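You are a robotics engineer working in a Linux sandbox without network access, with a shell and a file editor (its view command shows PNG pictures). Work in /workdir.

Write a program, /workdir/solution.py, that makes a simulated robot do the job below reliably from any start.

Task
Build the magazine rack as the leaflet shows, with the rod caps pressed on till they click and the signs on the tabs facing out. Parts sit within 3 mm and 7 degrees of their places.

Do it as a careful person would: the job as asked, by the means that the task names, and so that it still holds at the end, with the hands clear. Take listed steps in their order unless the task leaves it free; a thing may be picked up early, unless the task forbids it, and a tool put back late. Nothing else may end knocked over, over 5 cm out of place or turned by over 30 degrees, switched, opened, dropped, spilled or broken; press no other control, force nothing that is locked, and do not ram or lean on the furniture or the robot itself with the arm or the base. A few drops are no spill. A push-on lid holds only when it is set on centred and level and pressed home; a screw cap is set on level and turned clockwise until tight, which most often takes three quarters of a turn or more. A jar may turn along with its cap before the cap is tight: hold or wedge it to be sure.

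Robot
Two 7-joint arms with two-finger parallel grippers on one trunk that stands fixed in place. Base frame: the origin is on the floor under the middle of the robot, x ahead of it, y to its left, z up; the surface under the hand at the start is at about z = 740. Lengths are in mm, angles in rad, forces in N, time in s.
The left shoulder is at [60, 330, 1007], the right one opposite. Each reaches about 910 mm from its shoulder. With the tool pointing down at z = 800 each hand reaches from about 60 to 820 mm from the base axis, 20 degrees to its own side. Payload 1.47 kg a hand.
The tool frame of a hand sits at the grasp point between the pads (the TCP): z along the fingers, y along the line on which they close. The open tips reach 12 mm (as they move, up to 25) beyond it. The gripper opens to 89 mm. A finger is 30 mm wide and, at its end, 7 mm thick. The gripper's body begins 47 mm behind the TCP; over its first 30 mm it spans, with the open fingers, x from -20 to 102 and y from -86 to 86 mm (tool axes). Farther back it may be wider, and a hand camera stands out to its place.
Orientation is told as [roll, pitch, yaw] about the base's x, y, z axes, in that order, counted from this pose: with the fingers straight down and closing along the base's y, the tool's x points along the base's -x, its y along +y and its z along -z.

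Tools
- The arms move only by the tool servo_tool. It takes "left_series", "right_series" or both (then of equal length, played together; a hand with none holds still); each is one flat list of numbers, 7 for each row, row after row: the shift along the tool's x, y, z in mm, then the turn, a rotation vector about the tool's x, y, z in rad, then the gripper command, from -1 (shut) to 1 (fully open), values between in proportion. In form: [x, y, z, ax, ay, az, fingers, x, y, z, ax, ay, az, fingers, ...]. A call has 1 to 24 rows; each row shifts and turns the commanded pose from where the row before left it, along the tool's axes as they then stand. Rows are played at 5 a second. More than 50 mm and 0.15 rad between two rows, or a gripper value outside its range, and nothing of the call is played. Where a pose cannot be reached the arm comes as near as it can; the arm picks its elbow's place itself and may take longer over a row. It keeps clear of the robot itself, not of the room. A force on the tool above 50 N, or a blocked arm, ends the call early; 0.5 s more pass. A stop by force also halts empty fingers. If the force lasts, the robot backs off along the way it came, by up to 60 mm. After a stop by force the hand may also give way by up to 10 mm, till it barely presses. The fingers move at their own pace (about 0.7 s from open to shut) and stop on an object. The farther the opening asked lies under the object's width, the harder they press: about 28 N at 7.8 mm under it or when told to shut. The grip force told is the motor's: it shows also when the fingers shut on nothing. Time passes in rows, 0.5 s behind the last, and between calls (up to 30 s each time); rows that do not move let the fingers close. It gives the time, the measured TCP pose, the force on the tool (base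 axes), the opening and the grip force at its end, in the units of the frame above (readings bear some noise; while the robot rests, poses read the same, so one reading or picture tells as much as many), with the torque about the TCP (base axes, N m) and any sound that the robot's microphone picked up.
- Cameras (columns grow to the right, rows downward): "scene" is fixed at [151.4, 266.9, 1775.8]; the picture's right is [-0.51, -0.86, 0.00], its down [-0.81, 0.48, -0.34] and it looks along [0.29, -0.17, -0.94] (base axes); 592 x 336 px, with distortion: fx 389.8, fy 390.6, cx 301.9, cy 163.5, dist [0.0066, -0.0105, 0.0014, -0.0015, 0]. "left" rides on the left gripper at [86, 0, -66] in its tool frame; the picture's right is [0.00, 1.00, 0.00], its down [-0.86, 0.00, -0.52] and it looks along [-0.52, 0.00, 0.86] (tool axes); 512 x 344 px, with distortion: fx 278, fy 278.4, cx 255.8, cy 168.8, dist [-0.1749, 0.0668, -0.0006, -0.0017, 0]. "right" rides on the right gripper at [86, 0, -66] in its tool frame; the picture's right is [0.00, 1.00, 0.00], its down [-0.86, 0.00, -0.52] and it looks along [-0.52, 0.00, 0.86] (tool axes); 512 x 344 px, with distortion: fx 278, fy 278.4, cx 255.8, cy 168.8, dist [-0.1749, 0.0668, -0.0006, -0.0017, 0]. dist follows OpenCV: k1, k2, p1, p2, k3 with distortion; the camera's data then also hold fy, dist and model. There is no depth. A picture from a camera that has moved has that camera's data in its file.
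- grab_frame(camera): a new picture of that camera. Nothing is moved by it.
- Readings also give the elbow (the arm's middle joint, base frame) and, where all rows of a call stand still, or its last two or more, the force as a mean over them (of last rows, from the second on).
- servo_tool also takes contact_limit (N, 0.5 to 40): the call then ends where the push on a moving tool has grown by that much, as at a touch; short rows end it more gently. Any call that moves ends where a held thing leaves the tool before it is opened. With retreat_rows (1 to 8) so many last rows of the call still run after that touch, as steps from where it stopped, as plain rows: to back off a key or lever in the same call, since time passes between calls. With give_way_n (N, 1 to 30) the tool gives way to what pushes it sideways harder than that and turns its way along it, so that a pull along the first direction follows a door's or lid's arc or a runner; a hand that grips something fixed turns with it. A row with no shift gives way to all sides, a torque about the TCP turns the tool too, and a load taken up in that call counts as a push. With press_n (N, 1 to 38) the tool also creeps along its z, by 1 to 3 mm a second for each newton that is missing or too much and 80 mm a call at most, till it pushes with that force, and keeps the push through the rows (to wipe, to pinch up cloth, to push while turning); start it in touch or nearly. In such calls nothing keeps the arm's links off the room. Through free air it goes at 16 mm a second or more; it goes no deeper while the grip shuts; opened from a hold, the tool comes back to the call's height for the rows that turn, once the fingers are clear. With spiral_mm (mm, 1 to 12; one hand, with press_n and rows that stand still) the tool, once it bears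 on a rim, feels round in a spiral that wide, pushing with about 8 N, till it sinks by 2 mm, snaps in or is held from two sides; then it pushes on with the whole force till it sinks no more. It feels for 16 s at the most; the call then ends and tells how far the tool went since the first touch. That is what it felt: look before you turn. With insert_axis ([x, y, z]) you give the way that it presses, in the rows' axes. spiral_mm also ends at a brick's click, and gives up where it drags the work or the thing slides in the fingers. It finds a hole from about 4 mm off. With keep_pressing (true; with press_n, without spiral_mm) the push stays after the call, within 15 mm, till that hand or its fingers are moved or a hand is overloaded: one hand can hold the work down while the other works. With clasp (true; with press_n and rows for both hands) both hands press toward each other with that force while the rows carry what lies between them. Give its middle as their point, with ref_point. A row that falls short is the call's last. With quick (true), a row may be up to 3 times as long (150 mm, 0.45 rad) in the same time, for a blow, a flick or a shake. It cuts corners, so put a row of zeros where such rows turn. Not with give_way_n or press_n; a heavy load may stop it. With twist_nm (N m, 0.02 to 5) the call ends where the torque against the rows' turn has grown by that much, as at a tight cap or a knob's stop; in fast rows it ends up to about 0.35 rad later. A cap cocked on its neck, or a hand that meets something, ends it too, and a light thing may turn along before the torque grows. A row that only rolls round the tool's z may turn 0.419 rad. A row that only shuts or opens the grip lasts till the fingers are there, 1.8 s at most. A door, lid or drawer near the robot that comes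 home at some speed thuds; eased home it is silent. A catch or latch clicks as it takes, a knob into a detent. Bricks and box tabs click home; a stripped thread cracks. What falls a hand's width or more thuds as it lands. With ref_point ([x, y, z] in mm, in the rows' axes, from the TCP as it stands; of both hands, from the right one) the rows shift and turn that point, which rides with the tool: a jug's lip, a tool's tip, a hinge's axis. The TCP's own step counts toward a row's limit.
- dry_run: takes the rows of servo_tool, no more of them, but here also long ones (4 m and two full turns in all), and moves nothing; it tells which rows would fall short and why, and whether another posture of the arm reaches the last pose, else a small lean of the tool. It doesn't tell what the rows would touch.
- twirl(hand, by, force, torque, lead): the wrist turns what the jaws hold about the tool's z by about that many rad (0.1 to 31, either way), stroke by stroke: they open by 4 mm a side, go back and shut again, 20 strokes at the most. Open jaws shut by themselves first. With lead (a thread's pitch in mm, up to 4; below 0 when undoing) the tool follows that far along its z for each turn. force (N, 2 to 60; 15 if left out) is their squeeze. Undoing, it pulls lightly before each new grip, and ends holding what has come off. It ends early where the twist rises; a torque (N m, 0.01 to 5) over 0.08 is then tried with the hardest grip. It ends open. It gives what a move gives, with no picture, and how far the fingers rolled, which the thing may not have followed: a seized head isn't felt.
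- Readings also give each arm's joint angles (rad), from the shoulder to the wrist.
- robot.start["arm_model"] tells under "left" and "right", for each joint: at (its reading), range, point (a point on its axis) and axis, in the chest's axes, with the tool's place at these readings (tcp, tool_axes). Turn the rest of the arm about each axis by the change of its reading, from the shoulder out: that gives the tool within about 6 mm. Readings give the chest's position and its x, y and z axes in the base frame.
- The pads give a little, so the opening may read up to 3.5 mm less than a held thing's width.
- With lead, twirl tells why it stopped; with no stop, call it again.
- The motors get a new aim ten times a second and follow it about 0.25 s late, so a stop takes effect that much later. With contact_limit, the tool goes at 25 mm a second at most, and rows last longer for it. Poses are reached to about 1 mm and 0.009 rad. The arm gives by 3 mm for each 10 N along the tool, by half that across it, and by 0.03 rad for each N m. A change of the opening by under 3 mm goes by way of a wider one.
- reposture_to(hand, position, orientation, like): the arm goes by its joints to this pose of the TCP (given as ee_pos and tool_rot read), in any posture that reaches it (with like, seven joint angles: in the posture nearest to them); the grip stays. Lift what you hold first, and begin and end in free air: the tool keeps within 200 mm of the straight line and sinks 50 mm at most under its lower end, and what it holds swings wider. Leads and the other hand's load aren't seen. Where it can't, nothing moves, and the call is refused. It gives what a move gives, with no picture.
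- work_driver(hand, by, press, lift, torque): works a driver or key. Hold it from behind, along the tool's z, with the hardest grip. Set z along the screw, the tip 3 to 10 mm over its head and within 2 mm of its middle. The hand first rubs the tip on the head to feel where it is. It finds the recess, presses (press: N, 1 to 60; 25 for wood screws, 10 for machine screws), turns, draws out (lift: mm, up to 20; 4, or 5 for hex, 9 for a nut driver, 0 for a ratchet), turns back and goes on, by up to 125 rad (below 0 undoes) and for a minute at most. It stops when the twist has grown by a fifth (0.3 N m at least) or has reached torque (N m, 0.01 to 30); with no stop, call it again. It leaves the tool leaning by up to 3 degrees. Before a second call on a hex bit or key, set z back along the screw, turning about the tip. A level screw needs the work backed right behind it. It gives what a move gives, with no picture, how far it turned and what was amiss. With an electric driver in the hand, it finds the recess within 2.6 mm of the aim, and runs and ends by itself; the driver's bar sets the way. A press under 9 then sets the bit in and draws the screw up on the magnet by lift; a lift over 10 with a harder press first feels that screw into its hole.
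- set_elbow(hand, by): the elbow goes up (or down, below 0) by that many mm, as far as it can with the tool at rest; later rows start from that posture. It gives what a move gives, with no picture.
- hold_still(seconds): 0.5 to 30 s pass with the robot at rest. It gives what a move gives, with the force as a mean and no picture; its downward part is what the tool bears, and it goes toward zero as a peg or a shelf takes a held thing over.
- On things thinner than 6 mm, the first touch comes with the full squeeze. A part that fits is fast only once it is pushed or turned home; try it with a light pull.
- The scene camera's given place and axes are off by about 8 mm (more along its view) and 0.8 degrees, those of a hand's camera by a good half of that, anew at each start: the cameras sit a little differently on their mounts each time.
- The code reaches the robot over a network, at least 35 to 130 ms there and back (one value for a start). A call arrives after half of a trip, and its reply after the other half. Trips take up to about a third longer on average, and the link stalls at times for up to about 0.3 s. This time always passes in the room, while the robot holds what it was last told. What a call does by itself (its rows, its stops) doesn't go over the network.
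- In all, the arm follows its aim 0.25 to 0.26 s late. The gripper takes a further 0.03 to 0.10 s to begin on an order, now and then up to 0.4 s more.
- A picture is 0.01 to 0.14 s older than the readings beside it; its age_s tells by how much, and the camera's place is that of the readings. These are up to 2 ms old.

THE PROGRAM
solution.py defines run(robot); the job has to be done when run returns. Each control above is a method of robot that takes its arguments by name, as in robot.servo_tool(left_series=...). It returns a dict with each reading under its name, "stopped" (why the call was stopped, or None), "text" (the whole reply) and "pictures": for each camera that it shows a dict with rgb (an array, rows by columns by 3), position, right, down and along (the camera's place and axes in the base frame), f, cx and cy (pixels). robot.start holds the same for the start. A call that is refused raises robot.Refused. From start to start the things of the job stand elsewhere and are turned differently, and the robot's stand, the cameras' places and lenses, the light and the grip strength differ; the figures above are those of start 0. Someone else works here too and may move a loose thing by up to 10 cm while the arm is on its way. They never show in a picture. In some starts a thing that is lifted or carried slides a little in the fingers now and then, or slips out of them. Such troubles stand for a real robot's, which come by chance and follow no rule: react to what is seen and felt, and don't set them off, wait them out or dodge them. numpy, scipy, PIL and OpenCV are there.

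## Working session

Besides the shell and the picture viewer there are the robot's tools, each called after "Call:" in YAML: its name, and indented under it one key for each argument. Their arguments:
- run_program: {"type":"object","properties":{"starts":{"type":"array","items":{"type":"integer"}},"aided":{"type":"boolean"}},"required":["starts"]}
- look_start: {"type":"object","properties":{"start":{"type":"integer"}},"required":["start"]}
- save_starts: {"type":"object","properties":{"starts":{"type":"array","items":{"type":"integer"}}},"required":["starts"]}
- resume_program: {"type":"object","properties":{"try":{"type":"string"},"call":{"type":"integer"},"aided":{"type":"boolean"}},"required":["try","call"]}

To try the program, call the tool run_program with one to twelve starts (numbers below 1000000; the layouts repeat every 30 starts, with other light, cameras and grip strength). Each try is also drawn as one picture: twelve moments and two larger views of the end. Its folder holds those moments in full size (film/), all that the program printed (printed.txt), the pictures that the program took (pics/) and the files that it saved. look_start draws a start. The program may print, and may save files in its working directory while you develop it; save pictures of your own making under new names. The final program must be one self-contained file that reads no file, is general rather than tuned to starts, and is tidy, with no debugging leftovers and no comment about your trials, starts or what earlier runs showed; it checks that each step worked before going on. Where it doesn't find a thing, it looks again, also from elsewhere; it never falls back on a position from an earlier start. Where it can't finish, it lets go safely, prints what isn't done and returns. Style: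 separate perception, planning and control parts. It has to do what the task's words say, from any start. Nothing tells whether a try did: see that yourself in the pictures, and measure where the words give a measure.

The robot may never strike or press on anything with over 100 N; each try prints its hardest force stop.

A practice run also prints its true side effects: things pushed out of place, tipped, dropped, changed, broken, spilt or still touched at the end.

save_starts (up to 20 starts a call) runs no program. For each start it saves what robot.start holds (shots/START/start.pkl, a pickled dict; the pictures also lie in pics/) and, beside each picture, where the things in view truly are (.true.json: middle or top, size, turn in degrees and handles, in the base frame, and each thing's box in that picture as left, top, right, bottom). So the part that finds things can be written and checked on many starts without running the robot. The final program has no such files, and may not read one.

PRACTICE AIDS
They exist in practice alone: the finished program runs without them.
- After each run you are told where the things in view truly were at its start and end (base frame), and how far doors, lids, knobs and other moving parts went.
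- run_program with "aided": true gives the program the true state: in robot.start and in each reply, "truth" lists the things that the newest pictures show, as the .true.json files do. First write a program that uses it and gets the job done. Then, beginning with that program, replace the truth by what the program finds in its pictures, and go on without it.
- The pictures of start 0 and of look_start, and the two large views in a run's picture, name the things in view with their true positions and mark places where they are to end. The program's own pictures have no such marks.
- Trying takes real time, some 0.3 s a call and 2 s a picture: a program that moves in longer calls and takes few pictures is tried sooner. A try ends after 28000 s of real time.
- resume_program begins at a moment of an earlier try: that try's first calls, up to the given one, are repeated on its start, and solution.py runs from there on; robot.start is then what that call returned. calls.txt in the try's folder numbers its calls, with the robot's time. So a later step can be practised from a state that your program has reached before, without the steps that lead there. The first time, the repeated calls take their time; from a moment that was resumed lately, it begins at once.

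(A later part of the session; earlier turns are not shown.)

```bash
cd /workdir && ls && ls dev | head -80 && wc -l src/*.py && cat build.sh && cat dev/final.py
```

```text
__pycache__
build.sh
dev
pics
runs
shots
solution.py
src
start0
survey.py
cal0.py
cal1.py
cal2.py
cands_new.pk
cands_old.pk
cc.py
colourset.py
ex1.py
ex2.py
ex3.py
ex4.py
ex5.py
ex6.py
final.py
hook.py
k.sh
kin.py
layouts.pk
lib0.py
m.sh
meas.py
mksurv.py
mont.py
n.sh
off.py
props.pk
reach.py
replay.py
src_v1
src_v10
src_v2
src_v3
src_v4
src_v5
src_v6
src_v7
src_v8
src_v9
stats.py
sub.py
surv
t1.py
tb.py
tc.py
tp.py
ts.py
tt.py
vis0.py
   123 src/1_head.py
    70 src/2_kit.py
   261 src/3_vision.py
   313 src/4_things.py
   319 src/4b_strays.py
   232 src/5_plan.py
   367 src/5b_rescue.py
   170 src/6_control.py
   846 src/7_steps.py
  2701 total
#!/bin/bash
# build.sh ["python line"]  -> solution.py with dev hooks
{ cat $(LC_ALL=C ls src/[1-9]*.py); echo; echo "$1"; cat dev/hook.py; } > solution.py
python3 -m py_compile solution.py
# writes the clean solution.py and lints it
import glob,re,ast,sys,collections
text=''.join(open(f).read() for f in sorted(glob.glob('/workdir/src/[1-9]*.py')))
lines=[l for l in text.split('\n') if not re.match(r'\s*(note\(|for f in fits: note\(|steps = dev_steps)',l)]
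text='\n'.join(lines)
# results that only the notes used
tree=ast.parse(text); drop=[]
for fn in ast.walk(tree):
    if isinstance(fn,ast.FunctionDef):
        used={n.id for n in ast.walk(fn) if isinstance(n,ast.Name) and isinstance(n.ctx,ast.Load)}
        for n in ast.walk(fn):
            if isinstance(n,ast.Assign) and isinstance(n.targets[0],ast.Name) and n.targets[0].id not in used:
                if n.targets[0].id in('met','wall','stopped'): drop.append((n.lineno-1,n.targets[0].id))
                else: print('unused local',fn.name,n.targets[0].id)
for k,name in set(drop): lines[k]=lines[k].replace(name+' = ','',1)
text='\n'.join(lines).rstrip()+'\n'
text=re.sub(r'\n{4,}','\n\n\n',text)
out=sys.argv[1] if len(sys.argv)>1 else '/workdir/solution.py'
open(out,'w').write(text); tree=ast.parse(text)
for k,l in enumerate(text.split('\n')):
    if len(l)>120: print('long',k+1,len(l),l.strip()[:70])
count=collections.Counter(re.findall(r'[A-Za-z_]\w*',text))
names=set()
for n in ast.walk(tree):
    if isinstance(n,(ast.FunctionDef,ast.ClassDef)): names.add(n.name)
    elif isinstance(n,ast.alias): names.add(n.asname or n.name)
    elif isinstance(n,ast.Name) and isinstance(n.ctx,ast.Store): names.add(n.id)
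    elif isinstance(n,ast.Attribute) and isinstance(n.ctx,ast.Store): names.add(n.attr)
    elif isinstance(n,ast.arg): names.add(n.arg)
print('used once:',[n for n in names if count[n]<2 and not n.startswith('__')],'| leftovers:',[w for w in('note','P6','dev_steps','open(') if re.search(r'\b'+re.escape(w)+(r'\b' if w[-1]!='(' else ''),text)],len(text.split('\n')),'lines')
exec(compile(text,out,'exec'),{})
```

```bash
cd /workdir && cat src/7_steps.py | head -420
```

```text
# ---------------------------------------------------------------------------------------------
# Control: the workplace
# ---------------------------------------------------------------------------------------------

class Bench:
    """Knows the hands, where the rack stands and what is in it."""

    def __init__(self, robot):
        self.link = Link(robot)
        self.left, self.right = self.link.hands
        self.tab_hand = None
        self.rack = self.mat = None
        self.built = []            # the parts in the rack, with their places there
        self.sightings = {}        # by a part's name: where such parts were seen in their holders,
        self.fetched = {}          # and the load that was last taken from there

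    def other(self, hand):
        return self.right if hand is self.left else self.left

    def travel(self, hand, target, opening=None, step=40, rest=0):
        """Takes a hand over everything to a pose. Its fingers move only once they are up."""
        corners = [self.rack @ pose for pose in route(self.rack.inv() @ hand.aim, self.rack.inv() @ target)]
        if opening not in (None, hand.opening):
            if distance(hand.aim, corners[0]) > 5:
                hand.go(corners.pop(0), step=step)
            hand.opening = opening
        hand.go(*corners, step=step, rest=rest)

    def look_from(self, hand, viewpoint_on_rack):
        self.travel(hand, self.rack @ viewpoint_on_rack, opening=None if hand.load else FULL_GAP, rest=2)
        return hand.look()

    def park(self, hand):
        self.travel(hand, self.mat @ at(z=BASE_SIZE[2]) @ PARKING[hand.side])

    # Step 1: the base -------------------------------------------------------------------------

    def survey_base(self):
        for hand in (self.left, self.right):
            hand.go(hand.aim.shifted((0, 0, max(0.0, TABLE_Z + 340 - hand.aim.p[2]))))
        self.right.swing_to(tool_at((400, -400, TABLE_Z + 340), 120))
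        overviews = [viewpoint((x, y, MAT_Z), 450, 180, 80) for x, y in ((450, 130), (450, 330), (400, -70))]
        self.left.swing_to(overviews[0])
        for overview in overviews:
            self.left.go(overview)
            views = [self.left.look()]
            self.rack, quality = find_base(views[0])
            if quality > GOOD_FIT:
                break
        else:
            raise Trouble("the base is not to be seen")
        for hand in (self.left, self.right):
            views += [self.look_from(hand, viewpoint(*sight)) for sight in CALIBRATION_SIGHTS[hand.side]]
            self.rack, quality = calibrate(views, self.rack)
            self.mat = self.rack @ at(z=-BASE_SIZE[2])
            note('cal', P6(self.rack), quality, hand.camera.mount_error * [1, 1, 1, 1e3, 1e3, 1e3])
            if quality < GOOD_FIT:
                raise Trouble("the pictures of the base do not agree")
            hand.camera.grey = grey_of_mat([view for view in views if view.camera is hand.camera], self.mat)
            if hand is self.left:
                self.park(hand)

    def base_shape(self):
        standing = [(part.plate, place, 0.05 * part.plate.height) for part, place in self.built if part.plate]
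        return behind(standing, BASE_SHAPE, Pose())

    def follow_base(self, hand, view, noise=0.9):
        """Keeps up with the base, which stands loose. Tells whether the picture showed it about where it was."""
        shape = self.base_shape()
        found = first = refit_base([view], shape, self.rack)
        if found.quality < GOOD_FIT:
            note('base lost', found.quality)
            lookouts = BASE_FROM_FRONT if hand is self.tab_hand else BASE_FROM_RIGHT
            found = refind_base([self.look_from(hand, lookout) for lookout in lookouts], shape, self.rack)
        note('base', P6(self.rack.inv() @ found.pose)[[0, 1, 5]], round(found.quality, 2))
        if found.quality < GOOD_FIT:
            raise Trouble("the base is not to be seen")
        corners = grid((-130, 130), (-80, 80))
        shift = np.linalg.norm(found.pose @ corners - self.rack @ corners, axis=1).max()
        if shift > noise:
            self.rack = found.pose
        return found is first and shift < 5

    # Taking and leaving parts -----------------------------------------------------------------

    def sight(self, hand, part):
        """Where such a part lies, from an earlier look or a new one."""
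        known = self.sightings.setdefault(part.name, [])
        for lookout in part.lookouts:
            if not known:
                known += part.finder([self.look_from(hand, place) for place in lookout], self.mat, part)
        if not known:
            raise Missing(f"no {part.name} is to be seen in its holder")
        return known.pop(0).pose

    def fetch(self, hand, part):
        """Takes a part and lifts it out of its holder, unless the hand has it already."""
        if hand.load:
            return
        for _ in range(3):
            place = self.sight(hand, part)
            above = (place @ part.grasp).shifted(55 * UP)
            self.travel(hand, above, opening=part.opening, rest=2)
            place, quality = fit([hand.look()], part.at_rest, place, (1.5, 1.5, 0.3, 0, 0, 1))
            note('close', part.name, P6(self.rack.inv() @ place), round(quality, 2))
            if quality > FAIR_FIT and self.grip(hand, part, place):
                hand.load = self.fetched[part.name] = Load(part, squared_by_pads(part, hand.pose.inv() @ place), place)
                self.learn_sign(hand)
                hand.go(hand.aim.shifted(25 * UP), step=10)
                return
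            hand.go(above)
            self.sightings[part.name].clear()
        raise Missing(f"the {part.name} could not be taken from its holder")

    def learn_sign(self, hand):
        if hand.load.part.plate is TAB and hand.load.sign is None:
            view = hand.look()
            hand.load.sign = sign_pattern(view, [view.tool @ hand.load.held])[0]

    def grip(self, hand, part, place):
        """Shuts the fingers on a part; a little higher, if they catch on its holder."""
        grasp = place @ part.grasp
        hand.close_in(grasp.shifted(28 * UP), UP, (12,))
        if hand.feel(grasp, limit=5, step=4):
            note('grip blocked', P6(grasp.inv() @ hand.pose))
            return False
        for lift in (0, 1, 2):
            if lift:
                hand.go(grasp.shifted(lift * UP))
            hand.open_to(0)
            note('grip', lift, hand.gap, P6(grasp.inv() @ hand.pose))
            if hand.holds(part):
                return True
            hand.open_to(part.opening)
        return False

    def measure_load(self, hand, view):
        """Finds how the part lies between the fingers. Tells whether the picture showed it."""
        load, tool = hand.load, view.tool if view.camera is hand.camera else hand.pose
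        guess = tool @ load.held
        found = find_carried(view, load.part, guess) if load.sign is None else follow_sign(view, load.sign, guess)
        note('held', P6(guess.inv() @ found.pose), round(found.quality, 2))
        if found.quality > FAIR_FIT:
            load.held = tool.inv() @ found.pose
        return found.quality > FAIR_FIT

    def release(self, hand, opening=None):
        """Lets a standing part settle between barely opened fingers before they leave it."""
        hand.open_to(hand.load.part.width + 3.5, rest=4)
        hand.load = None
        if opening:
            hand.open_to(opening)
        hand.go(hand.aim.shifted(35 * UP), step=10)

    def leave(self, hand):
        """Lets go of a rod's head or of a cap."""
        hand.load = None
        hand.open_to(ROD_PART.opening)
        hand.go(hand.aim @ at(z=-50), step=15)


# ---------------------------------------------------------------------------------------------
# Control: getting back a part that is out of its place
# ---------------------------------------------------------------------------------------------

class Retriever(Bench):
    """Looks for parts that have fallen or been moved, and gets them into the hand that needs them."""

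    rest = None                    # the scene without the part that has been picked up,
    spots = None                   # and where that can be set down in it

    def way_for(self, hand, target):
        return high_way(hand.side, hand.aim, target, hand.load_points(), self.rack.p[2] + FREE_HEIGHT)

    def retreat(self, hand):
        if distance(hand.aim, RETREATS[hand.side]) > 80:
            hand.go(*self.way_for(hand, RETREATS[hand.side]))

    def survey(self, aside):
        """Pictures of the whole project board, from places that are shifted aside by so much."""
        rows = [(hand, SURVEYS[hand.side]) for hand in self.link.hands]
        views = []
        for hand, viewpoints in rows + [(self.tab_hand, FRONT_SURVEY)] * bool(self.tab_hand):
            tools = [within_reach(hand.side, self.rack @ place.shifted(aside)) for place in viewpoints]
            self.retreat(self.other(hand))
            hand.go(*self.way_for(hand, tools[0]))
            for tool in tools:
                hand.raise_elbow()
                if hand.reaches([tool]):
                    views.append(self.look_from(hand, self.rack.inv() @ tool))
        found = refit_base(nearest_views(views, self.rack @ (-80, 0, 0), 4), self.base_shape(), self.rack)
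        note('survey base', P6(self.rack.inv() @ found.pose)[[0, 1, 5]], round(found.quality, 2))
        if found.quality > GOOD_FIT:
            self.rack = found.pose
        return views

    def get_back(self, worker, part, place, missing):
        """Sees to it that a lost part is in its holder or in the worker's hand, unless it is in its place.

        Tells whether it is in its place.
        """
        self.sightings.clear()
        if self.right.holds(ROD_PART):
            self.leave(self.right)
        for hand in self.link.hands:
            hand.go(*self.way_for(hand, hand.aim)[:-1], step=20)
        tried, shifts = [], [(0, 0, 0), (40, 35, 0), (15, -35, 40)]
        for _ in range(10):
            things, strays = take_stock(self.survey(shifts[0]), self.mat, self.rack, self.built, missing and part)
            poses = [pose for kind, pose in strays if kind is part]
            note('strays', [(kind.name, P6(self.mat.inv() @ pose).tolist()) for kind, pose in strays])
            if not poses and sum(kind is part for kind, _ in things) < part.count:
                shifts.pop(0)
                if not shifts:
                    raise Trouble(f"the {part.name} is nowhere to be seen")
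                continue
            placed = part.plate is TAB and any(stands_in_slot(pose, self.rack @ place) for pose in poses)
            if placed or not poses or self.recover(worker, Scene(self.mat, self.rack, things), part, poses, tried):
                self.retreat(self.other(worker))
                worker.go(*self.way_for(worker, self.rack @ RESUMING["tabs" if part.plate is TAB else worker.side]))
                worker.raise_elbow()
                return placed
            missing = False
        raise Trouble(f"the {part.name} could not be got back")

    def recover(self, worker, scene, part, poses, tried):
        """One try at a stray part, in a way not tried yet. Tells whether the worker has it in its usual grasp."""
        for hand in self.link.hands:
            self.retreat(hand)
        if choice := self.choose_pick(worker, scene, part, poses, tried):
            hand, pose, pick = choice
            note('pick', hand.side, 'grasp', P6(pick.grasp @ FINGERS_DOWN).round(), 'open', round(pick.opening), 'scoop', round(np.degrees(pick.scoop)), 'axis', (pose @ pick.tool).axes[:, 2], 'at', (self.mat.inv() @ pose @ pick.tool.p).round())
            tried.append(pose @ pick.tool)
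            self.rest = scene.changed(pose)
            self.spots = free_spots(self.rest, part, pose, (self.other(worker) if part.plate else worker).side)
            return self.pick_up(hand, part, pose, pick) and self.pass_on(hand, worker, part)
        if choice := part.plate and self.choose_shove(worker, scene, part, poses, tried):
            hand, start, end = choice
            note('shove', hand.side, P6(self.mat.inv() @ start @ FINGERS_DOWN).round(), (end.p - start.p).round())
            tried.append(start)
            hand.opening = 0
            if self.approach(hand, start):
                (self.shove if part.is_board else self.drag)(hand, start, end.p - start.p)
            hand.feel(hand.aim @ at(z=-STANDOFF), limit=10, step=5)
            return False
        raise Trouble(f"the {part.name} lies where the fingers cannot get at it")

    def gets_to(self, hand, *tools):
        before = tools[0] @ at(z=-STANDOFF)
        return wrist_allows(hand.side, before) and hand.reaches([*self.way_for(hand, before), before, *tools])

    def choose_pick(self, worker, scene, part, poses, tried):
        """The easiest pick within reach, as (hand, the part's pose, pick)."""
        beyond = {side: [] for side in SHOULDERS}
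        for side, pose, pick in islice(ranked_picks(scene, part, poses, worker.side), 1500):
            tool = pose @ pick.tool
            if not (is_near(tool, tried, 8, 0.2) or is_near(tool, beyond[side], 30, 0.12)):
                if self.gets_to(getattr(self, side), tool):
                    return getattr(self, side), pose, pick
                beyond[side].append(tool)
        note('beyond', sum(map(len, beyond.values())))
        return None

    def choose_shove(self, worker, scene, part, poses, tried):
        """A push after which a plate can be picked, as (hand, the tool's start and end)."""
        for pose in poses:
            for shift, ways in (shoves if part.is_board else drags)(scene, part, pose):
                choice = next(((hand, start, end) for (start, end), hand in product(ways, self.link.hands)
                               if not is_near(start, tried, 8, 0.2) and self.gets_to(hand, start, end)), None)
                moved = pose.shifted(shift)
                if choice and self.choose_pick(worker, scene.changed(pose, moved), part, [moved], []):
                    return choice
        return None

    def approach(self, hand, tool):
        """Comes down and then along the fingers, nearly to a pose. Tells whether nothing was in the way."""
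        hand.go(*self.way_for(hand, tool @ at(z=-STANDOFF)))
        for back in (STANDOFF, 35, 25):
            if hand.feel(tool @ at(z=-back), limit=6, step=8):
                note('approach blocked', P6(tool.inv() @ hand.pose))
                return False
            hand.go(hand.aim)
        return True

    def shove(self, hand, start, run):
        """Pushes in strokes, since the finger's friction on the edge presses a board down more and more."""
        if hand.feel(start, limit=3, step=2):
            hand.go(hand.aim @ at(z=hand.aim.step_to(hand.pose)[2] - 1))
        end = hand.aim.shifted(run)
        for _ in range(8):
            met = hand.feel(end, limit=9, step=2.5)
            note('shoved', met, P6(end.inv() @ hand.pose), hand.reading('wrist_force'))
            hand.go(hand.aim.shifted(-5 * unit(run)))
            if not met:
                break

    def drag(self, hand, start, run):
        """Draws a tab along under the finger tips."""
        if hand.feel(start @ at(z=10), limit=3, step=2):
            note('drag from', P6(start.inv() @ hand.pose), hand.reading('wrist_force'))
            self.link.together({hand: hand.aim.shifted(run)}, 12, press_n=4)
            note('dragged', P6(start.shifted(run).inv() @ hand.pose), hand.reading('wrist_force'))
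            hand.aim = hand.pose

    def pick_up(self, hand, part, pose, pick):
        """Takes a stray part and lifts it free. Tells whether it is held."""
        tool = pose @ pick.tool
        hand.opening = pick.opening
        if self.approach(hand, tool) and self.shut_on(hand, tool, pick):
            held = at(z=hand.pose.step_to(tool)[2]) @ pick.grasp.inv()
            if arc := hoisting(part, pose, hand.aim, pick):
                held = self.hoist(hand, pick, arc)
            if (part is not ROD_PART or self.draw_out(hand, pose)) and self.lift_free(hand, pick, tool):
                hand.load = Load(as_picked(part, pick), held)
                return True
        hand.open_to(pick.opening)
        hand.feel(hand.aim @ at(z=-STANDOFF), limit=10, step=5)
        return False

    def lift_free(self, hand, pick, tool):
        """Lifts a part until it lies flat between the pads, and tells so, or else sets it back."""
        for lift in (30, 45, 45, 45):
            if pick.admits(hand.gap) and (lift == 30 or not hand.holds(pick)):
                stopped = hand.feel(within_reach(hand.side, hand.aim.shifted(lift * UP)), limit=15, step=5)
                note('pick lifted', round(lift), stopped, hand.gap, hand.reading('wrist_force'), hand.reading('torque'))
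        if pick.admits(hand.gap) and not hand.holds(pick):
            hand.feel(tool, limit=5, step=5)
            return False
        return hand.holds(pick)

    def shut_on(self, hand, tool, pick):
        """Feels the last of the way to a stray part and grips it, lightly at first. Tells whether it is there."""
        met = hand.feel(tool @ at(z=5 * pick.grounded), limit=4, step=2)
        note('pick in', met, P6(tool.inv() @ hand.pose), hand.reading('wrist_force'))
        if distance(hand.pose, tool) > 12:
            return False
        if pick.grounded and met:
            hand.go(hand.aim @ at(z=hand.aim.step_to(hand.pose)[2] - 0.8))
        for opening in (pick.width + 4, max(pick.width - 5, 1)):
            hand.open_to(opening, rest=3)
        if pick.admits(hand.gap):
            hand.open_to(0)
        note('pick shut', hand.gap, hand.reading('wrist_force'))
        return pick.admits(hand.gap)

    def draw_out(self, hand, rod):
        """Takes a rod back out of any holes that it has got into. Tells whether it is free of them."""
        way = drawing_out(self.rack, rod, hand.aim)
        note('draw out', [P6(hand.aim.inv() @ tool) for tool in way])
        return not any(hand.feel(tool, limit=6, step=4, give_way_n=1) for tool in way)

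    def hoist(self, hand, pick, arc):
        """Raises a scooped board on its foot and reaches down over it to the full depth. Gives how it is held."""
        depth = np.clip(pick.depth_at(hand.gap), 0, pick.depth)
        for tool in arc:
            if hand.feel(within_reach(hand.side, tool), limit=15, step=5):
                break
        note('hoisted', round(depth, 1), hand.gap, hand.reading('wrist_force'), hand.reading('torque'))
        if hand.holds(pick) and depth < 9:
            hand.open_to(pick.width + 4)
            hand.go(hand.aim @ at(z=BOARD_DEPTH - depth), step=20)
            hand.open_to(0)
            depth = BOARD_DEPTH
        return at(z=pick.depth - depth) @ pick.grasp.inv()

    def pass_on(self, hand, worker, part):
        """Brings a part from hand to hand into the worker's usual grasp, and tells so, or else lays it down."""
        for _ in range(6):
            if hand is worker and usual_hold(part, hand.load.held.inv()):
                load = self.fetched.get(part.name) or Load(part, None)
                load.held, hand.load = usual_hold(part, hand.load.held.inv()), load
                self.learn_sign(hand)
                return True
            pick = hand.load.pick
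            meeting = self.plan_meeting(hand, passing_takes(part, pick) if hand is worker else final_takes(part, pick))
            if not meeting:
                break
            if self.hand_over(hand, part, *meeting):
                hand = self.other(hand)
        self.lay_down(hand)
        return False

    def plan_meeting(self, giver, takes):
        """The first of the takes for which both hands can meet, and the giver's way there."""
        taker, held = self.other(giver), giver.load.held
        point = (400, self.rack.p[1] - 200, self.rack.p[2] + 310)
        for take, yaw in product(takes, (0, -25, 25, -50, 50)):
            grasps = {giver.side: held.inv(), taker.side: take.grasp}
            way = self.way_for(giver, meeting_place(grasps["left"], grasps["right"], point, yaw) @ held.inv())
            tool = way[-1] @ held @ take.grasp
            if wrist_allows(giver.side, way[-1]) and wrist_allows(taker.side, tool):
                if giver.reaches(way) and taker.reaches([*self.way_for(taker, tool @ at(z=-160)), tool]):
                    note('handover', giver.side, yaw, P6(take.grasp @ FINGERS_DOWN), P6(way[-1] @ FINGERS_DOWN), P6(tool @ FINGERS_DOWN))
                    return take, way
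        return None

    def look_across(self, taker, tool):
        """Before it takes a board over, a hand looks from one side at how that lies in the other's fingers."""
        for turn in (90, -90):
            way = self.way_for(taker, tool @ at(z=-160, yaw=turn) @ at(x=110))
            if wrist_allows(taker.side, way[-1]) and taker.reaches(way):
                taker.go(*way, rest=2)
                self.measure_load(self.other(taker), taker.look())
                return

    def hand_over(self, giver, part, take, way):
        """Tells whether the other hand has taken the load over."""
        taker, load = self.other(giver), giver.load
        giver.go(*way, step=30, rest=2)
        taker.opening = take.opening
        planned = giver.load_pose @ take.grasp
        if part.is_board:
            self.look_across(taker, planned)
        tool = giver.load_pose @ take.grasp
        if not (is_near(tool, [planned], 40, 0.2) and hands_apart(load.pick, take, 4)):
            note('turned too far')
            self.retreat(taker)
            return False
        taker.go(*self.way_for(taker, tool @ at(z=-160)), tool @ at(z=-80))
        taker.close_in(tool @ at(z=-32), -tool.axes[:, 2], (24, 12))
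```

```bash
cd /workdir && sed -n 420,846p src/7_steps.py
```

```text
        taker.close_in(tool @ at(z=-32), -tool.axes[:, 2], (24, 12))
        met = taker.feel(tool, limit=4, step=3)
        taker.open_to(0, rest=4)
        note('taken', met, P6(tool.inv() @ taker.pose), taker.gap, taker.reading('wrist_force'), taker.reading('torque'))
        leaver, opening = taker, take.opening
        if taker.holds(take):
            taker.load = Load(as_picked(part, take), taker.pose.inv() @ tool @ take.grasp.inv())
            leaver, opening, giver.load = giver, load.part.width + 16, None
        leaver.open_to(opening, rest=4)
        leaver.go(leaver.aim @ at(z=-80), step=15)
        self.retreat(leaver)
        return leaver is giver

    def lay_down(self, hand):
        over = setting_down(self.rest, hand.side, hand.load.part, hand.load.held, self.spots)
        note('lay down', P6(self.mat.inv() @ over @ FINGERS_DOWN).round())
        hand.go(*(within_reach(hand.side, tool) for tool in self.way_for(hand, over)), step=30)
        if not hand.feel(over.shifted(25 * UP), limit=3, step=8):
            hand.feel(over.shifted(-10 * UP), limit=3, step=2)
        self.release(hand, hand.load.part.opening)


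# ---------------------------------------------------------------------------------------------
# The job, step by step
# ---------------------------------------------------------------------------------------------

class Step(NamedTuple):
    name: str
    action: Callable
    part: Part = None              # the part that it adds to the rack,
    place: Pose = None             # its place there,
    finish: Callable = None        # and what is left to do once it is in that place


class Builder(Retriever):
    """Does the leaflet's steps."""

    # Steps 2, 3 and 6: flat parts into slots --------------------------------------------------

    def dip_corner(self, hand, plate, slot, unsure):
        """Feels for the slot with a lower corner of the tilted plate. Gives where across it went in, if it did.

        A stop on the rim tells the corner's true height, which corrects its place along the unsure direction.
        """
        def corner():
            return slot.inv() @ hand.load_pose @ (-plate.length / 2, 0, 0)

        misses = []
        for _ in range(8):
            across = next_try(misses)
            over, dipped = (hand.bringing(tilted_in(slot, plate, plate.inset, across, lift, plate.tilt))
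                            for lift in (DIP + 2.5, 0))
            hand.close_in(over, UP, () if misses else (8, 4))
            blocked = hand.feel(dipped, limit=3, step=0.7)
            note('peck', round(across, 2), blocked, corner().round(2), hand.reading('wrist_force'))
            if not blocked or corner()[2] < 1.7 - DIP:
                return across
            error = corner()[2] + PRESSED_IN
            if abs(error) > 2.5:
                break
            if not misses:
                hand.load.held = hand.pose.inv() @ hand.load_pose.shifted(-error * unsure / unsure[2])
            misses.append(corner()[1])
        return None

    def enter_slot(self, hand, plate, slot, unsure=UP):
        """Dips one corner into the slot, slides it to the slot's end and lowers the other. Tells whether it is in."""
        across = self.dip_corner(hand, plate, slot, unsure)
        if across is None:
            return False
        wall = hand.feel(hand.bringing(tilted_in(slot, plate, -2, across, 0, plate.tilt)), limit=3, step=0.7)
        inset = (slot.inv() @ hand.aim @ hand.load.held @ (-plate.length / 2, 0, DIP))[0] + plate.length / 2
        note('wall', wall, round(inset, 2), hand.reading('wrist_force'))
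        lift = -1 - plate.last_tilt / 3.5
        for slack in (0, 0.6):
            lowered = tilted_in(slot, plate, inset + slack, across, lift, plate.last_tilt)
            hand.feel(hand.bringing(lowered), limit=6, step=1.2)
            note('level', P6(slot.inv() @ hand.load_pose), hand.reading('wrist_force'), hand.reading('torque'))
            if (slot.inv() @ hand.load_pose @ (plate.length / 2, 0, 0))[2] > -1.4:
                return False
        return True

    def inspect_board(self):
        """Shows the carried board to the right camera."""
        hand = self.left
        shown = hand.bringing(self.rack @ INSPECTION)
        hand.go(hand.aim.shifted(UP * (shown.p[2] - hand.aim.p[2])), shown, step=30, rest=2)
        view = self.look_from(self.right, INSPECTOR)
        self.follow_base(self.right, view)
        seen = self.measure_load(hand, view)
        hand.load.held = squared_by_pads(hand.load.part, hand.load.held)
        return seen

    def grip_afresh(self, hand, plate, place):
        """Stands a board that has slid in the fingers on the base and grips it again."""
        hand.go(hand.bringing(place @ at(z=10)))
        if hand.feel(hand.bringing(place @ at(z=-8)), limit=4, step=1.5):
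            hand.open_to(plate.thickness + 4, rest=4)
            hand.feel(place @ hand.load.part.grasp, limit=6, step=4)
            hand.open_to(0)
            hand.load.held = squared_by_pads(hand.load.part, hand.pose.inv() @ place)
            note('afresh', P6(hand.load.part.grasp @ hand.load.held), hand.gap)
        hand.go(hand.aim.shifted(25 * UP), step=10)

    def set_board(self, part, index):
        hand, plate = self.left, part.plate
        self.travel(self.right, self.rack @ INSPECTOR)
        self.fetch(hand, part)
        for _ in range(4):
            if not self.inspect_board():
                continue
            slot = self.rack @ board_slot(index)
            hand.go(*(hand.bringing(slot @ at(z=height)) for height in (DIVIDER.height + 5, 25)), step=30)
            if abs(plate.height - (hand.load.held.inv() @ (0, 0, tip_reach(0)))[2] - BOARD_DEPTH) > DEPTH_SLACK:
                self.grip_afresh(hand, plate, slot @ at(y=-10))
            if self.enter_slot(hand, plate, slot):
                hand.feel(hand.aim.shifted(-12 * UP), limit=10, step=1.2)
                note('seated', P6(slot.inv() @ hand.load_pose), hand.reading('wrist_force'), hand.reading('torque'))
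                if (slot.inv() @ hand.load_pose).p[2] < 2.7 - SLOT_DEPTH:
                    self.release(hand, part.opening)
                    return
        raise Trouble(f"the {part.name} does not go into its slot")

    def choose_tab_hand(self):
        """The tabs are set from the robot's side, by the arm that has more room there."""
        self.park(self.left)
        self.park(self.right)
        self.tab_hand = self.left if self.rack.p[1] < 135 else self.right
        if self.tab_hand is self.left:
            self.right.go(tool_at((450, -600, TABLE_Z + 340), 90))
        self.tab_hand.swing_to(self.rack @ tool_at((-60, -150, 310), 0))

    def set_tab(self, part, index):
        if not self.tab_hand:
            self.choose_tab_hand()
        hand = self.tab_hand
        self.fetch(hand, part)
        for attempt in range(5):
            hover = hand.bringing(self.rack @ tab_slot(index) @ at(z=DIP + 10 + 3 * attempt))
            self.carry_tab(hover)
            view = hand.look()
            if self.measure_load(hand, view) and self.follow_base(hand, view, noise=0):
                if self.enter_slot(hand, TAB, self.rack @ tab_slot(index), unsure=hand.load_pose.p - view.pose.p):
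                    return self.release(hand)
        raise Trouble(f"the {part.name} does not go into its slot")

    def carry_tab(self, target):
        hand = self.tab_hand
        if distance(hand.aim, target) < 40:
            hand.go(hand.aim.shifted(12 * UP), target, step=10, rest=2)
        else:
            hand.go(*(self.rack @ pose for pose in lane(*(self.rack.inv() @ pose for pose in (hand.aim, target)))),
                    step=25, rest=2)

    def secure_tab(self, part, index):
        if not self.press_tab(index):
            raise Lost(f"the {part.name} has not stayed in its slot")
        if index and not self.press_tab(index - 1):
            raise Trouble("the tab beside it has left its slot")

    def press_tab(self, index):
        """Pushes a tab home with the shut fingers. The height at which they stop tells whether it is there."""
        hand = self.tab_hand
        on_top = self.rack @ tab_slot(index) @ pinch((0, 6, TAB.height - SLOT_DEPTH), -90, 13, 0, 1.4)
        hand.opening = 0
        hand.go(on_top.shifted(22 * UP), on_top.shifted(12 * UP), step=15, rest=2)
        for limit in (5, 10, 15):
            met = hand.feel(on_top.shifted(-7 * UP), limit=limit, step=1.2)
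            too_high = hand.pose.p[2] - on_top.p[2]
            note('pressed', index, met, (hand.pose.p - on_top.p).round(2), hand.reading('wrist_force'))
            if too_high < 1.3:
                break
        hand.go(on_top.shifted(22 * UP), step=15)
        if too_high > 2.5:
            raise Trouble("a tab is jammed in its slot")
        return too_high > -3

    # Step 4: the rods -------------------------------------------------------------------------

    def thread_rod(self, end):
        hand = self.right
        self.park(self.left)
        if not hand.load:
            self.follow_base(hand, self.look_from(hand, WATCH_POST))
        self.fetch(hand, ROD_PART)
        place = self.rack @ rod_place(end)
        before = place @ at(y=-ROD_LENGTH - 15)
        hand.go(hand.bringing(before @ at(y=-30)), hand.bringing(before), step=30, rest=2)
        for _ in range(5):
            if self.measure_load(hand, hand.look()):
                hand.close_in(hand.bringing(before @ at(y=10)), -place.axes[:, 1], (10, 5))
                if self.push_rod(place):
                    hand.load = None
                    self.straighten_boards(end)
                    self.leave(hand)
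                    return
            hand.go(hand.bringing(before), step=10, rest=2)
        raise Trouble("the rod does not go through the boards")

    def push_rod(self, place):
        """Tells whether the rod went through. Once two boards guide it, the hand gives way to them."""
        hand = self.right
        if hand.feel(hand.bringing(place @ at(y=-135)), limit=6, step=5):
            note('rod blocked', P6(place.inv() @ hand.load_pose), hand.reading('wrist_force'), hand.reading('torque'))
            return False
        for _ in range(4):
            hand.feel(hand.bringing(place @ at(y=-1)), limit=6, step=5, give_way_n=1)
            note('rod', P6(place.inv() @ hand.load_pose), hand.reading('wrist_force'), hand.reading('torque'))
            if (place.inv() @ hand.load_pose).p[1] > -5:
                return True
            hand.go(hand.aim.shifted(-12 * place.axes[:, 1]), step=6)
        return False

    def take_rod(self, end):
        """Grips a rod that lies in the rack by its head and brings it to its place. Gives that place."""
        hand = self.right
        for lookout in (WATCH_POST, WATCH_POST.shifted((40 * end, -40, 0))):
            view = self.look_from(hand, lookout)
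            self.follow_base(hand, view)
            head = find_along([view], HEAD_END, self.rack @ rod_place(end) @ at(z=-0.7), 16)
            note('head', P6((self.rack @ rod_place(end)).inv() @ head.pose), round(head.quality, 2))
            if head.quality > GOOD_FIT:
                break
        else:
            raise Trouble("the rod's head is not to be seen")
        place = self.rack @ rod_place(end) @ at(y=-1)
        grasp = place @ at(y=place.step_to(head.pose)[1]) @ ROD_PART.grasp
        self.travel(hand, grasp @ at(z=-60), opening=ROD_PART.opening)
        hand.go(grasp @ at(z=-30))
        if not hand.feel(grasp, limit=5, step=5):
            hand.open_to(0)
        if not hand.holds(ROD_PART):
            raise Trouble("the rod's head could not be gripped")
        hand.go(place @ ROD_PART.grasp, step=3)
        return place

    # Step 5: the caps -------------------------------------------------------------------------

    def fit_cap(self, end):
        """The left hand presses a cap on while the right one backs the rod."""
        hand, backer = self.left, self.right
        self.park(backer)
        self.fetch(hand, CAP_PART)
        self.travel(hand, hand.bringing(cap_place(self.rack @ rod_place(end)) @ at(y=60)), step=35)
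        rod = self.take_rod(end)
        before = cap_place(rod) @ at(y=45)
        hand.go(hand.bringing(before), step=10, rest=2)
        for _ in range(4):
            if self.measure_load(hand, hand.look()) and self.press_cap(rod):
                self.leave(hand)
                backer.go(rod @ ROD_PART.grasp, step=3)
                self.straighten_boards(end)
                self.leave(backer)
                return
            hand.go(hand.bringing(before), step=10, rest=2)
            backer.go(rod @ ROD_PART.grasp, step=3)
        raise Trouble("the cap does not click")

    def press_cap(self, rod):
        """Presses the cap on, and rocks it if it is home but askew. Tells whether it clicked."""
        hand, backer = self.left, self.right
        place, outward = cap_place(rod), rod.axes[:, 1]
        hand.close_in(hand.bringing(place @ at(y=20)), outward, (12, 6))
        self.link.sounds = ""
        met = hand.feel(hand.bringing(place @ at(y=2)), limit=8, step=1.5)
        for _ in range(10):
            note(met, P6(place.inv() @ hand.load_pose), hand.reading('wrist_force'), backer.reading('wrist_force'), (rod.inv() @ backer.pose @ ROD_PART.grasp.inv()).p, self.link.sounds)
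            if "snap" in self.link.sounds or outward @ hand.reading("wrist_force") > 8:
                break
            self.link.together({hand: hand.aim.shifted(-1.5 * outward), backer: backer.aim.shifted(1.5 * outward)}, 2)
        pressed = hand.aim @ hand.load.held @ at(y=CAP_BORE_DEPTH / 2)
        for roll in (-4, 4, -8, 8, 0):
            if "snap" not in self.link.sounds:
                self.link.together({hand: hand.bringing(pressed @ at(roll=roll) @ at(y=-CAP_BORE_DEPTH / 2))}, 4)
                note('rock', roll, hand.reading('wrist_force'), self.link.sounds)
        return "snap" in self.link.sounds

    # Setting the rack straight ----------------------------------------------------------------

    def leans(self, views):
        """For each board that is to be seen: how far its top lies to the left of its slot, its plate and its place."""
        leans = []
        for part, place in self.built:
            if part.is_board:
                found = find_along(views, part.at_rest, self.rack @ place, 19)
                if found.quality > FAIR_FIT:
                    leans.append(((self.rack @ place).step_to(found.pose)[1], part.plate, self.rack @ place))
        note('  leans', [round(float(a), 1) for a, *_ in leans])
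        return sorted(leans, key=lambda lean: -abs(lean[0]))

    def straighten_boards(self, end):
        """Stands up the boards that a rod has dragged along, while the right hand still holds that rod."""
        before = np.inf
        for _ in range(10):
            leans = self.leans([self.look_from(self.left, TOP_VIEW)])
            worst = abs(leans[0][0]) if leans else 0
            if worst < 2.8 or before - 0.7 < worst < 5.5:
                break
            before = worst
            self.straighten(*leans[0], -45 * end)
        self.park(self.left)

    def straighten(self, lean, plate, place, x):
        """Takes a board's top loosely between the fingers and brings it over its slot."""
        hand, top = self.left, place @ at(x, z=plate.height)
        grasp = pinch((0, 0, 0), 180, 0, plate.thickness, 10)
        self.travel(hand, top @ at(y=lean, z=25) @ grasp, opening=20)
        if not hand.feel(top @ at(y=lean) @ grasp, limit=4, step=4):
            hand.open_to(plate.thickness + 3.5)
            hand.go(top @ at(y=-1.5 * np.sign(lean)) @ grasp, step=2, rest=2)
            hand.open_to(18)
        hand.go(hand.aim.shifted(25 * UP), step=10)

    def rod_offset(self, end, from_left, from_right):
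        """How far a rod lies from its place; None if its head or its cap is not to be seen."""
        rod = self.rack @ rod_place(end) @ at(z=-0.7)
        head = find_along([from_right], HEAD_END, rod, 16)
        cap = find_along([from_left], CAP_END, cap_place(rod), 16)
        note('  rod', end, P6(rod.inv() @ head.pose)[:3], round(head.quality, 2), P6(cap_place(rod).inv() @ cap.pose)[:3], round(cap.quality, 2))
        if min(head.quality, cap.quality) < FAIR_FIT or abs(cap_place(head.pose).step_to(cap.pose)[1]) > 3:
            return None
        return abs(rod.step_to(head.pose)[1] + 0.6)

    def true_up(self):
        """Checks the boards, rods and caps, and sets them straight if they are not."""
        for aside in (0, -30, 20, -50, 0, -30):
            self.follow_base(self.right, self.look_from(self.right, WATCH_POST))
            self.park(self.right)
            views = [self.look_from(self.left, place.shifted((aside, 0, 0))) for place in (LEFT_VIEW, RIGHT_VIEW)]
            self.park(self.left)
            leans = self.leans(views)
            offsets = {end: self.rod_offset(end, *views) for end in (-1, 1)}
            if None in offsets.values() or len(leans) < DIVIDER_PART.count + END_BOARD_PART.count:
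                continue
            end = max(offsets, key=offsets.get)
            if offsets[end] < 1.6 and abs(leans[0][0]) < 3.5:
                return
            self.take_rod(end)
            self.straighten_boards(end)
            self.leave(self.right)
        raise Trouble("the boards, rods and caps are not all to be seen in their places")

    # The whole job ----------------------------------------------------------------------------

    def steps(self):
        def boards(part, slots):
            return [Step(f"{part.name} {k + 1}", partial(self.set_board, part, slot), part, seated(board_slot(slot)))
                    for k, slot in enumerate(slots)]

        ends = {"near": -1, "far": 1}
        return [Step("finding the base", self.survey_base),
                *boards(DIVIDER_PART, DIVIDER_SLOTS),
                *boards(END_BOARD_PART, END_BOARD_SLOTS),
                *(Step(f"{name} rod", partial(self.thread_rod, end), ROD_PART, rod_place(end))
                  for name, end in ends.items()),
                *(Step(f"{name} cap", partial(self.fit_cap, end), CAP_PART, cap_place(rod_place(end)))
                  for name, end in ends.items()),
                Step("setting the boards straight", self.true_up),
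                *(Step(part.name, partial(self.set_tab, part, k), part, seated(tab_slot(k)),
                       partial(self.secure_tab, part, k)) for k, part in enumerate(TAB_PARTS))]

    def carry_out(self, step):
        """Does a step. If its part goes astray, it gets it back and begins anew."""
        loss = None
        for _ in range(6):
            worker = self.tab_hand or (self.right if step.part is ROD_PART else self.left)
            try:
                if not (loss and self.get_back(worker, step.part, step.place, isinstance(loss, Missing))):
                    step.action()
                if step.finish:
                    step.finish()
                if step.part:
                    self.built.append((step.part, step.place))
                return
            except Lost as error:
                print(f"Looking again, since {error}.")
                note(f"Looking again, since {error}")
                loss = error
        raise loss

    def put_back(self, hand):
        """Returns a load to where it was taken. One that is caught in the rack is left there."""
        load = hand.load
        if not hand.feel(hand.aim.shifted(20 * UP), limit=8, step=4):
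            home = hand.bringing(load.home)
            high = max(hand.aim.p[2], home.p[2] + END_BOARD.height + 25 if load.part.is_board else 0)
            hand.go(hand.aim.shifted((high - hand.aim.p[2]) * UP))
            self.travel(hand, home.shifted((high - home.p[2]) * UP))
            for across in (0, 1.5, -1.5):
                hand.go((home @ at(y=across)).shifted(35 * UP))
                hand.feel((home @ at(y=across)).shifted(-2 * UP), limit=5, step=2)
                if hand.pose.p[2] - home.p[2] < 5:
                    break
        self.release(hand, load.part.opening)

    def stand_clear(self):
        """Lets go of everything safely and lifts both hands."""
        for hand in (self.left, self.right):
            try:
                carrying = hand.load and clear_of_rack(hand.load.part, self.rack.inv() @ hand.load_pose)
                if hand.holds(ROD_PART) and not carrying:
                    self.leave(hand)
                elif hand.load and hand.load.home:
                    self.put_back(hand)
                elif hand.load:
                    self.lay_down(hand)
                hand.go(hand.aim.shifted(max(0.0, MAT_Z + BASE_SIZE[2] + OVER_ALL - hand.aim.p[2]) * UP))
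            except Trouble as trouble:
                print(f"The {hand.side} hand is not clear, since {trouble}")


def run(robot):
    builder = Builder(robot)
    steps = builder.steps()
    steps = dev_steps(builder)
    for count, step in enumerate(steps):
        note('=====', step.name)
        try:
            builder.carry_out(step)
        except Trouble as trouble:
            print(f"Stopped at: {step.name}, since {trouble}.")
            note(f"Stopped at: {step.name}, since {trouble}.")
            print("Not done:", ", ".join(left.name for left in steps[count:]))
            break
    else:
        print("The rack is built.")
    builder.stand_clear()
```

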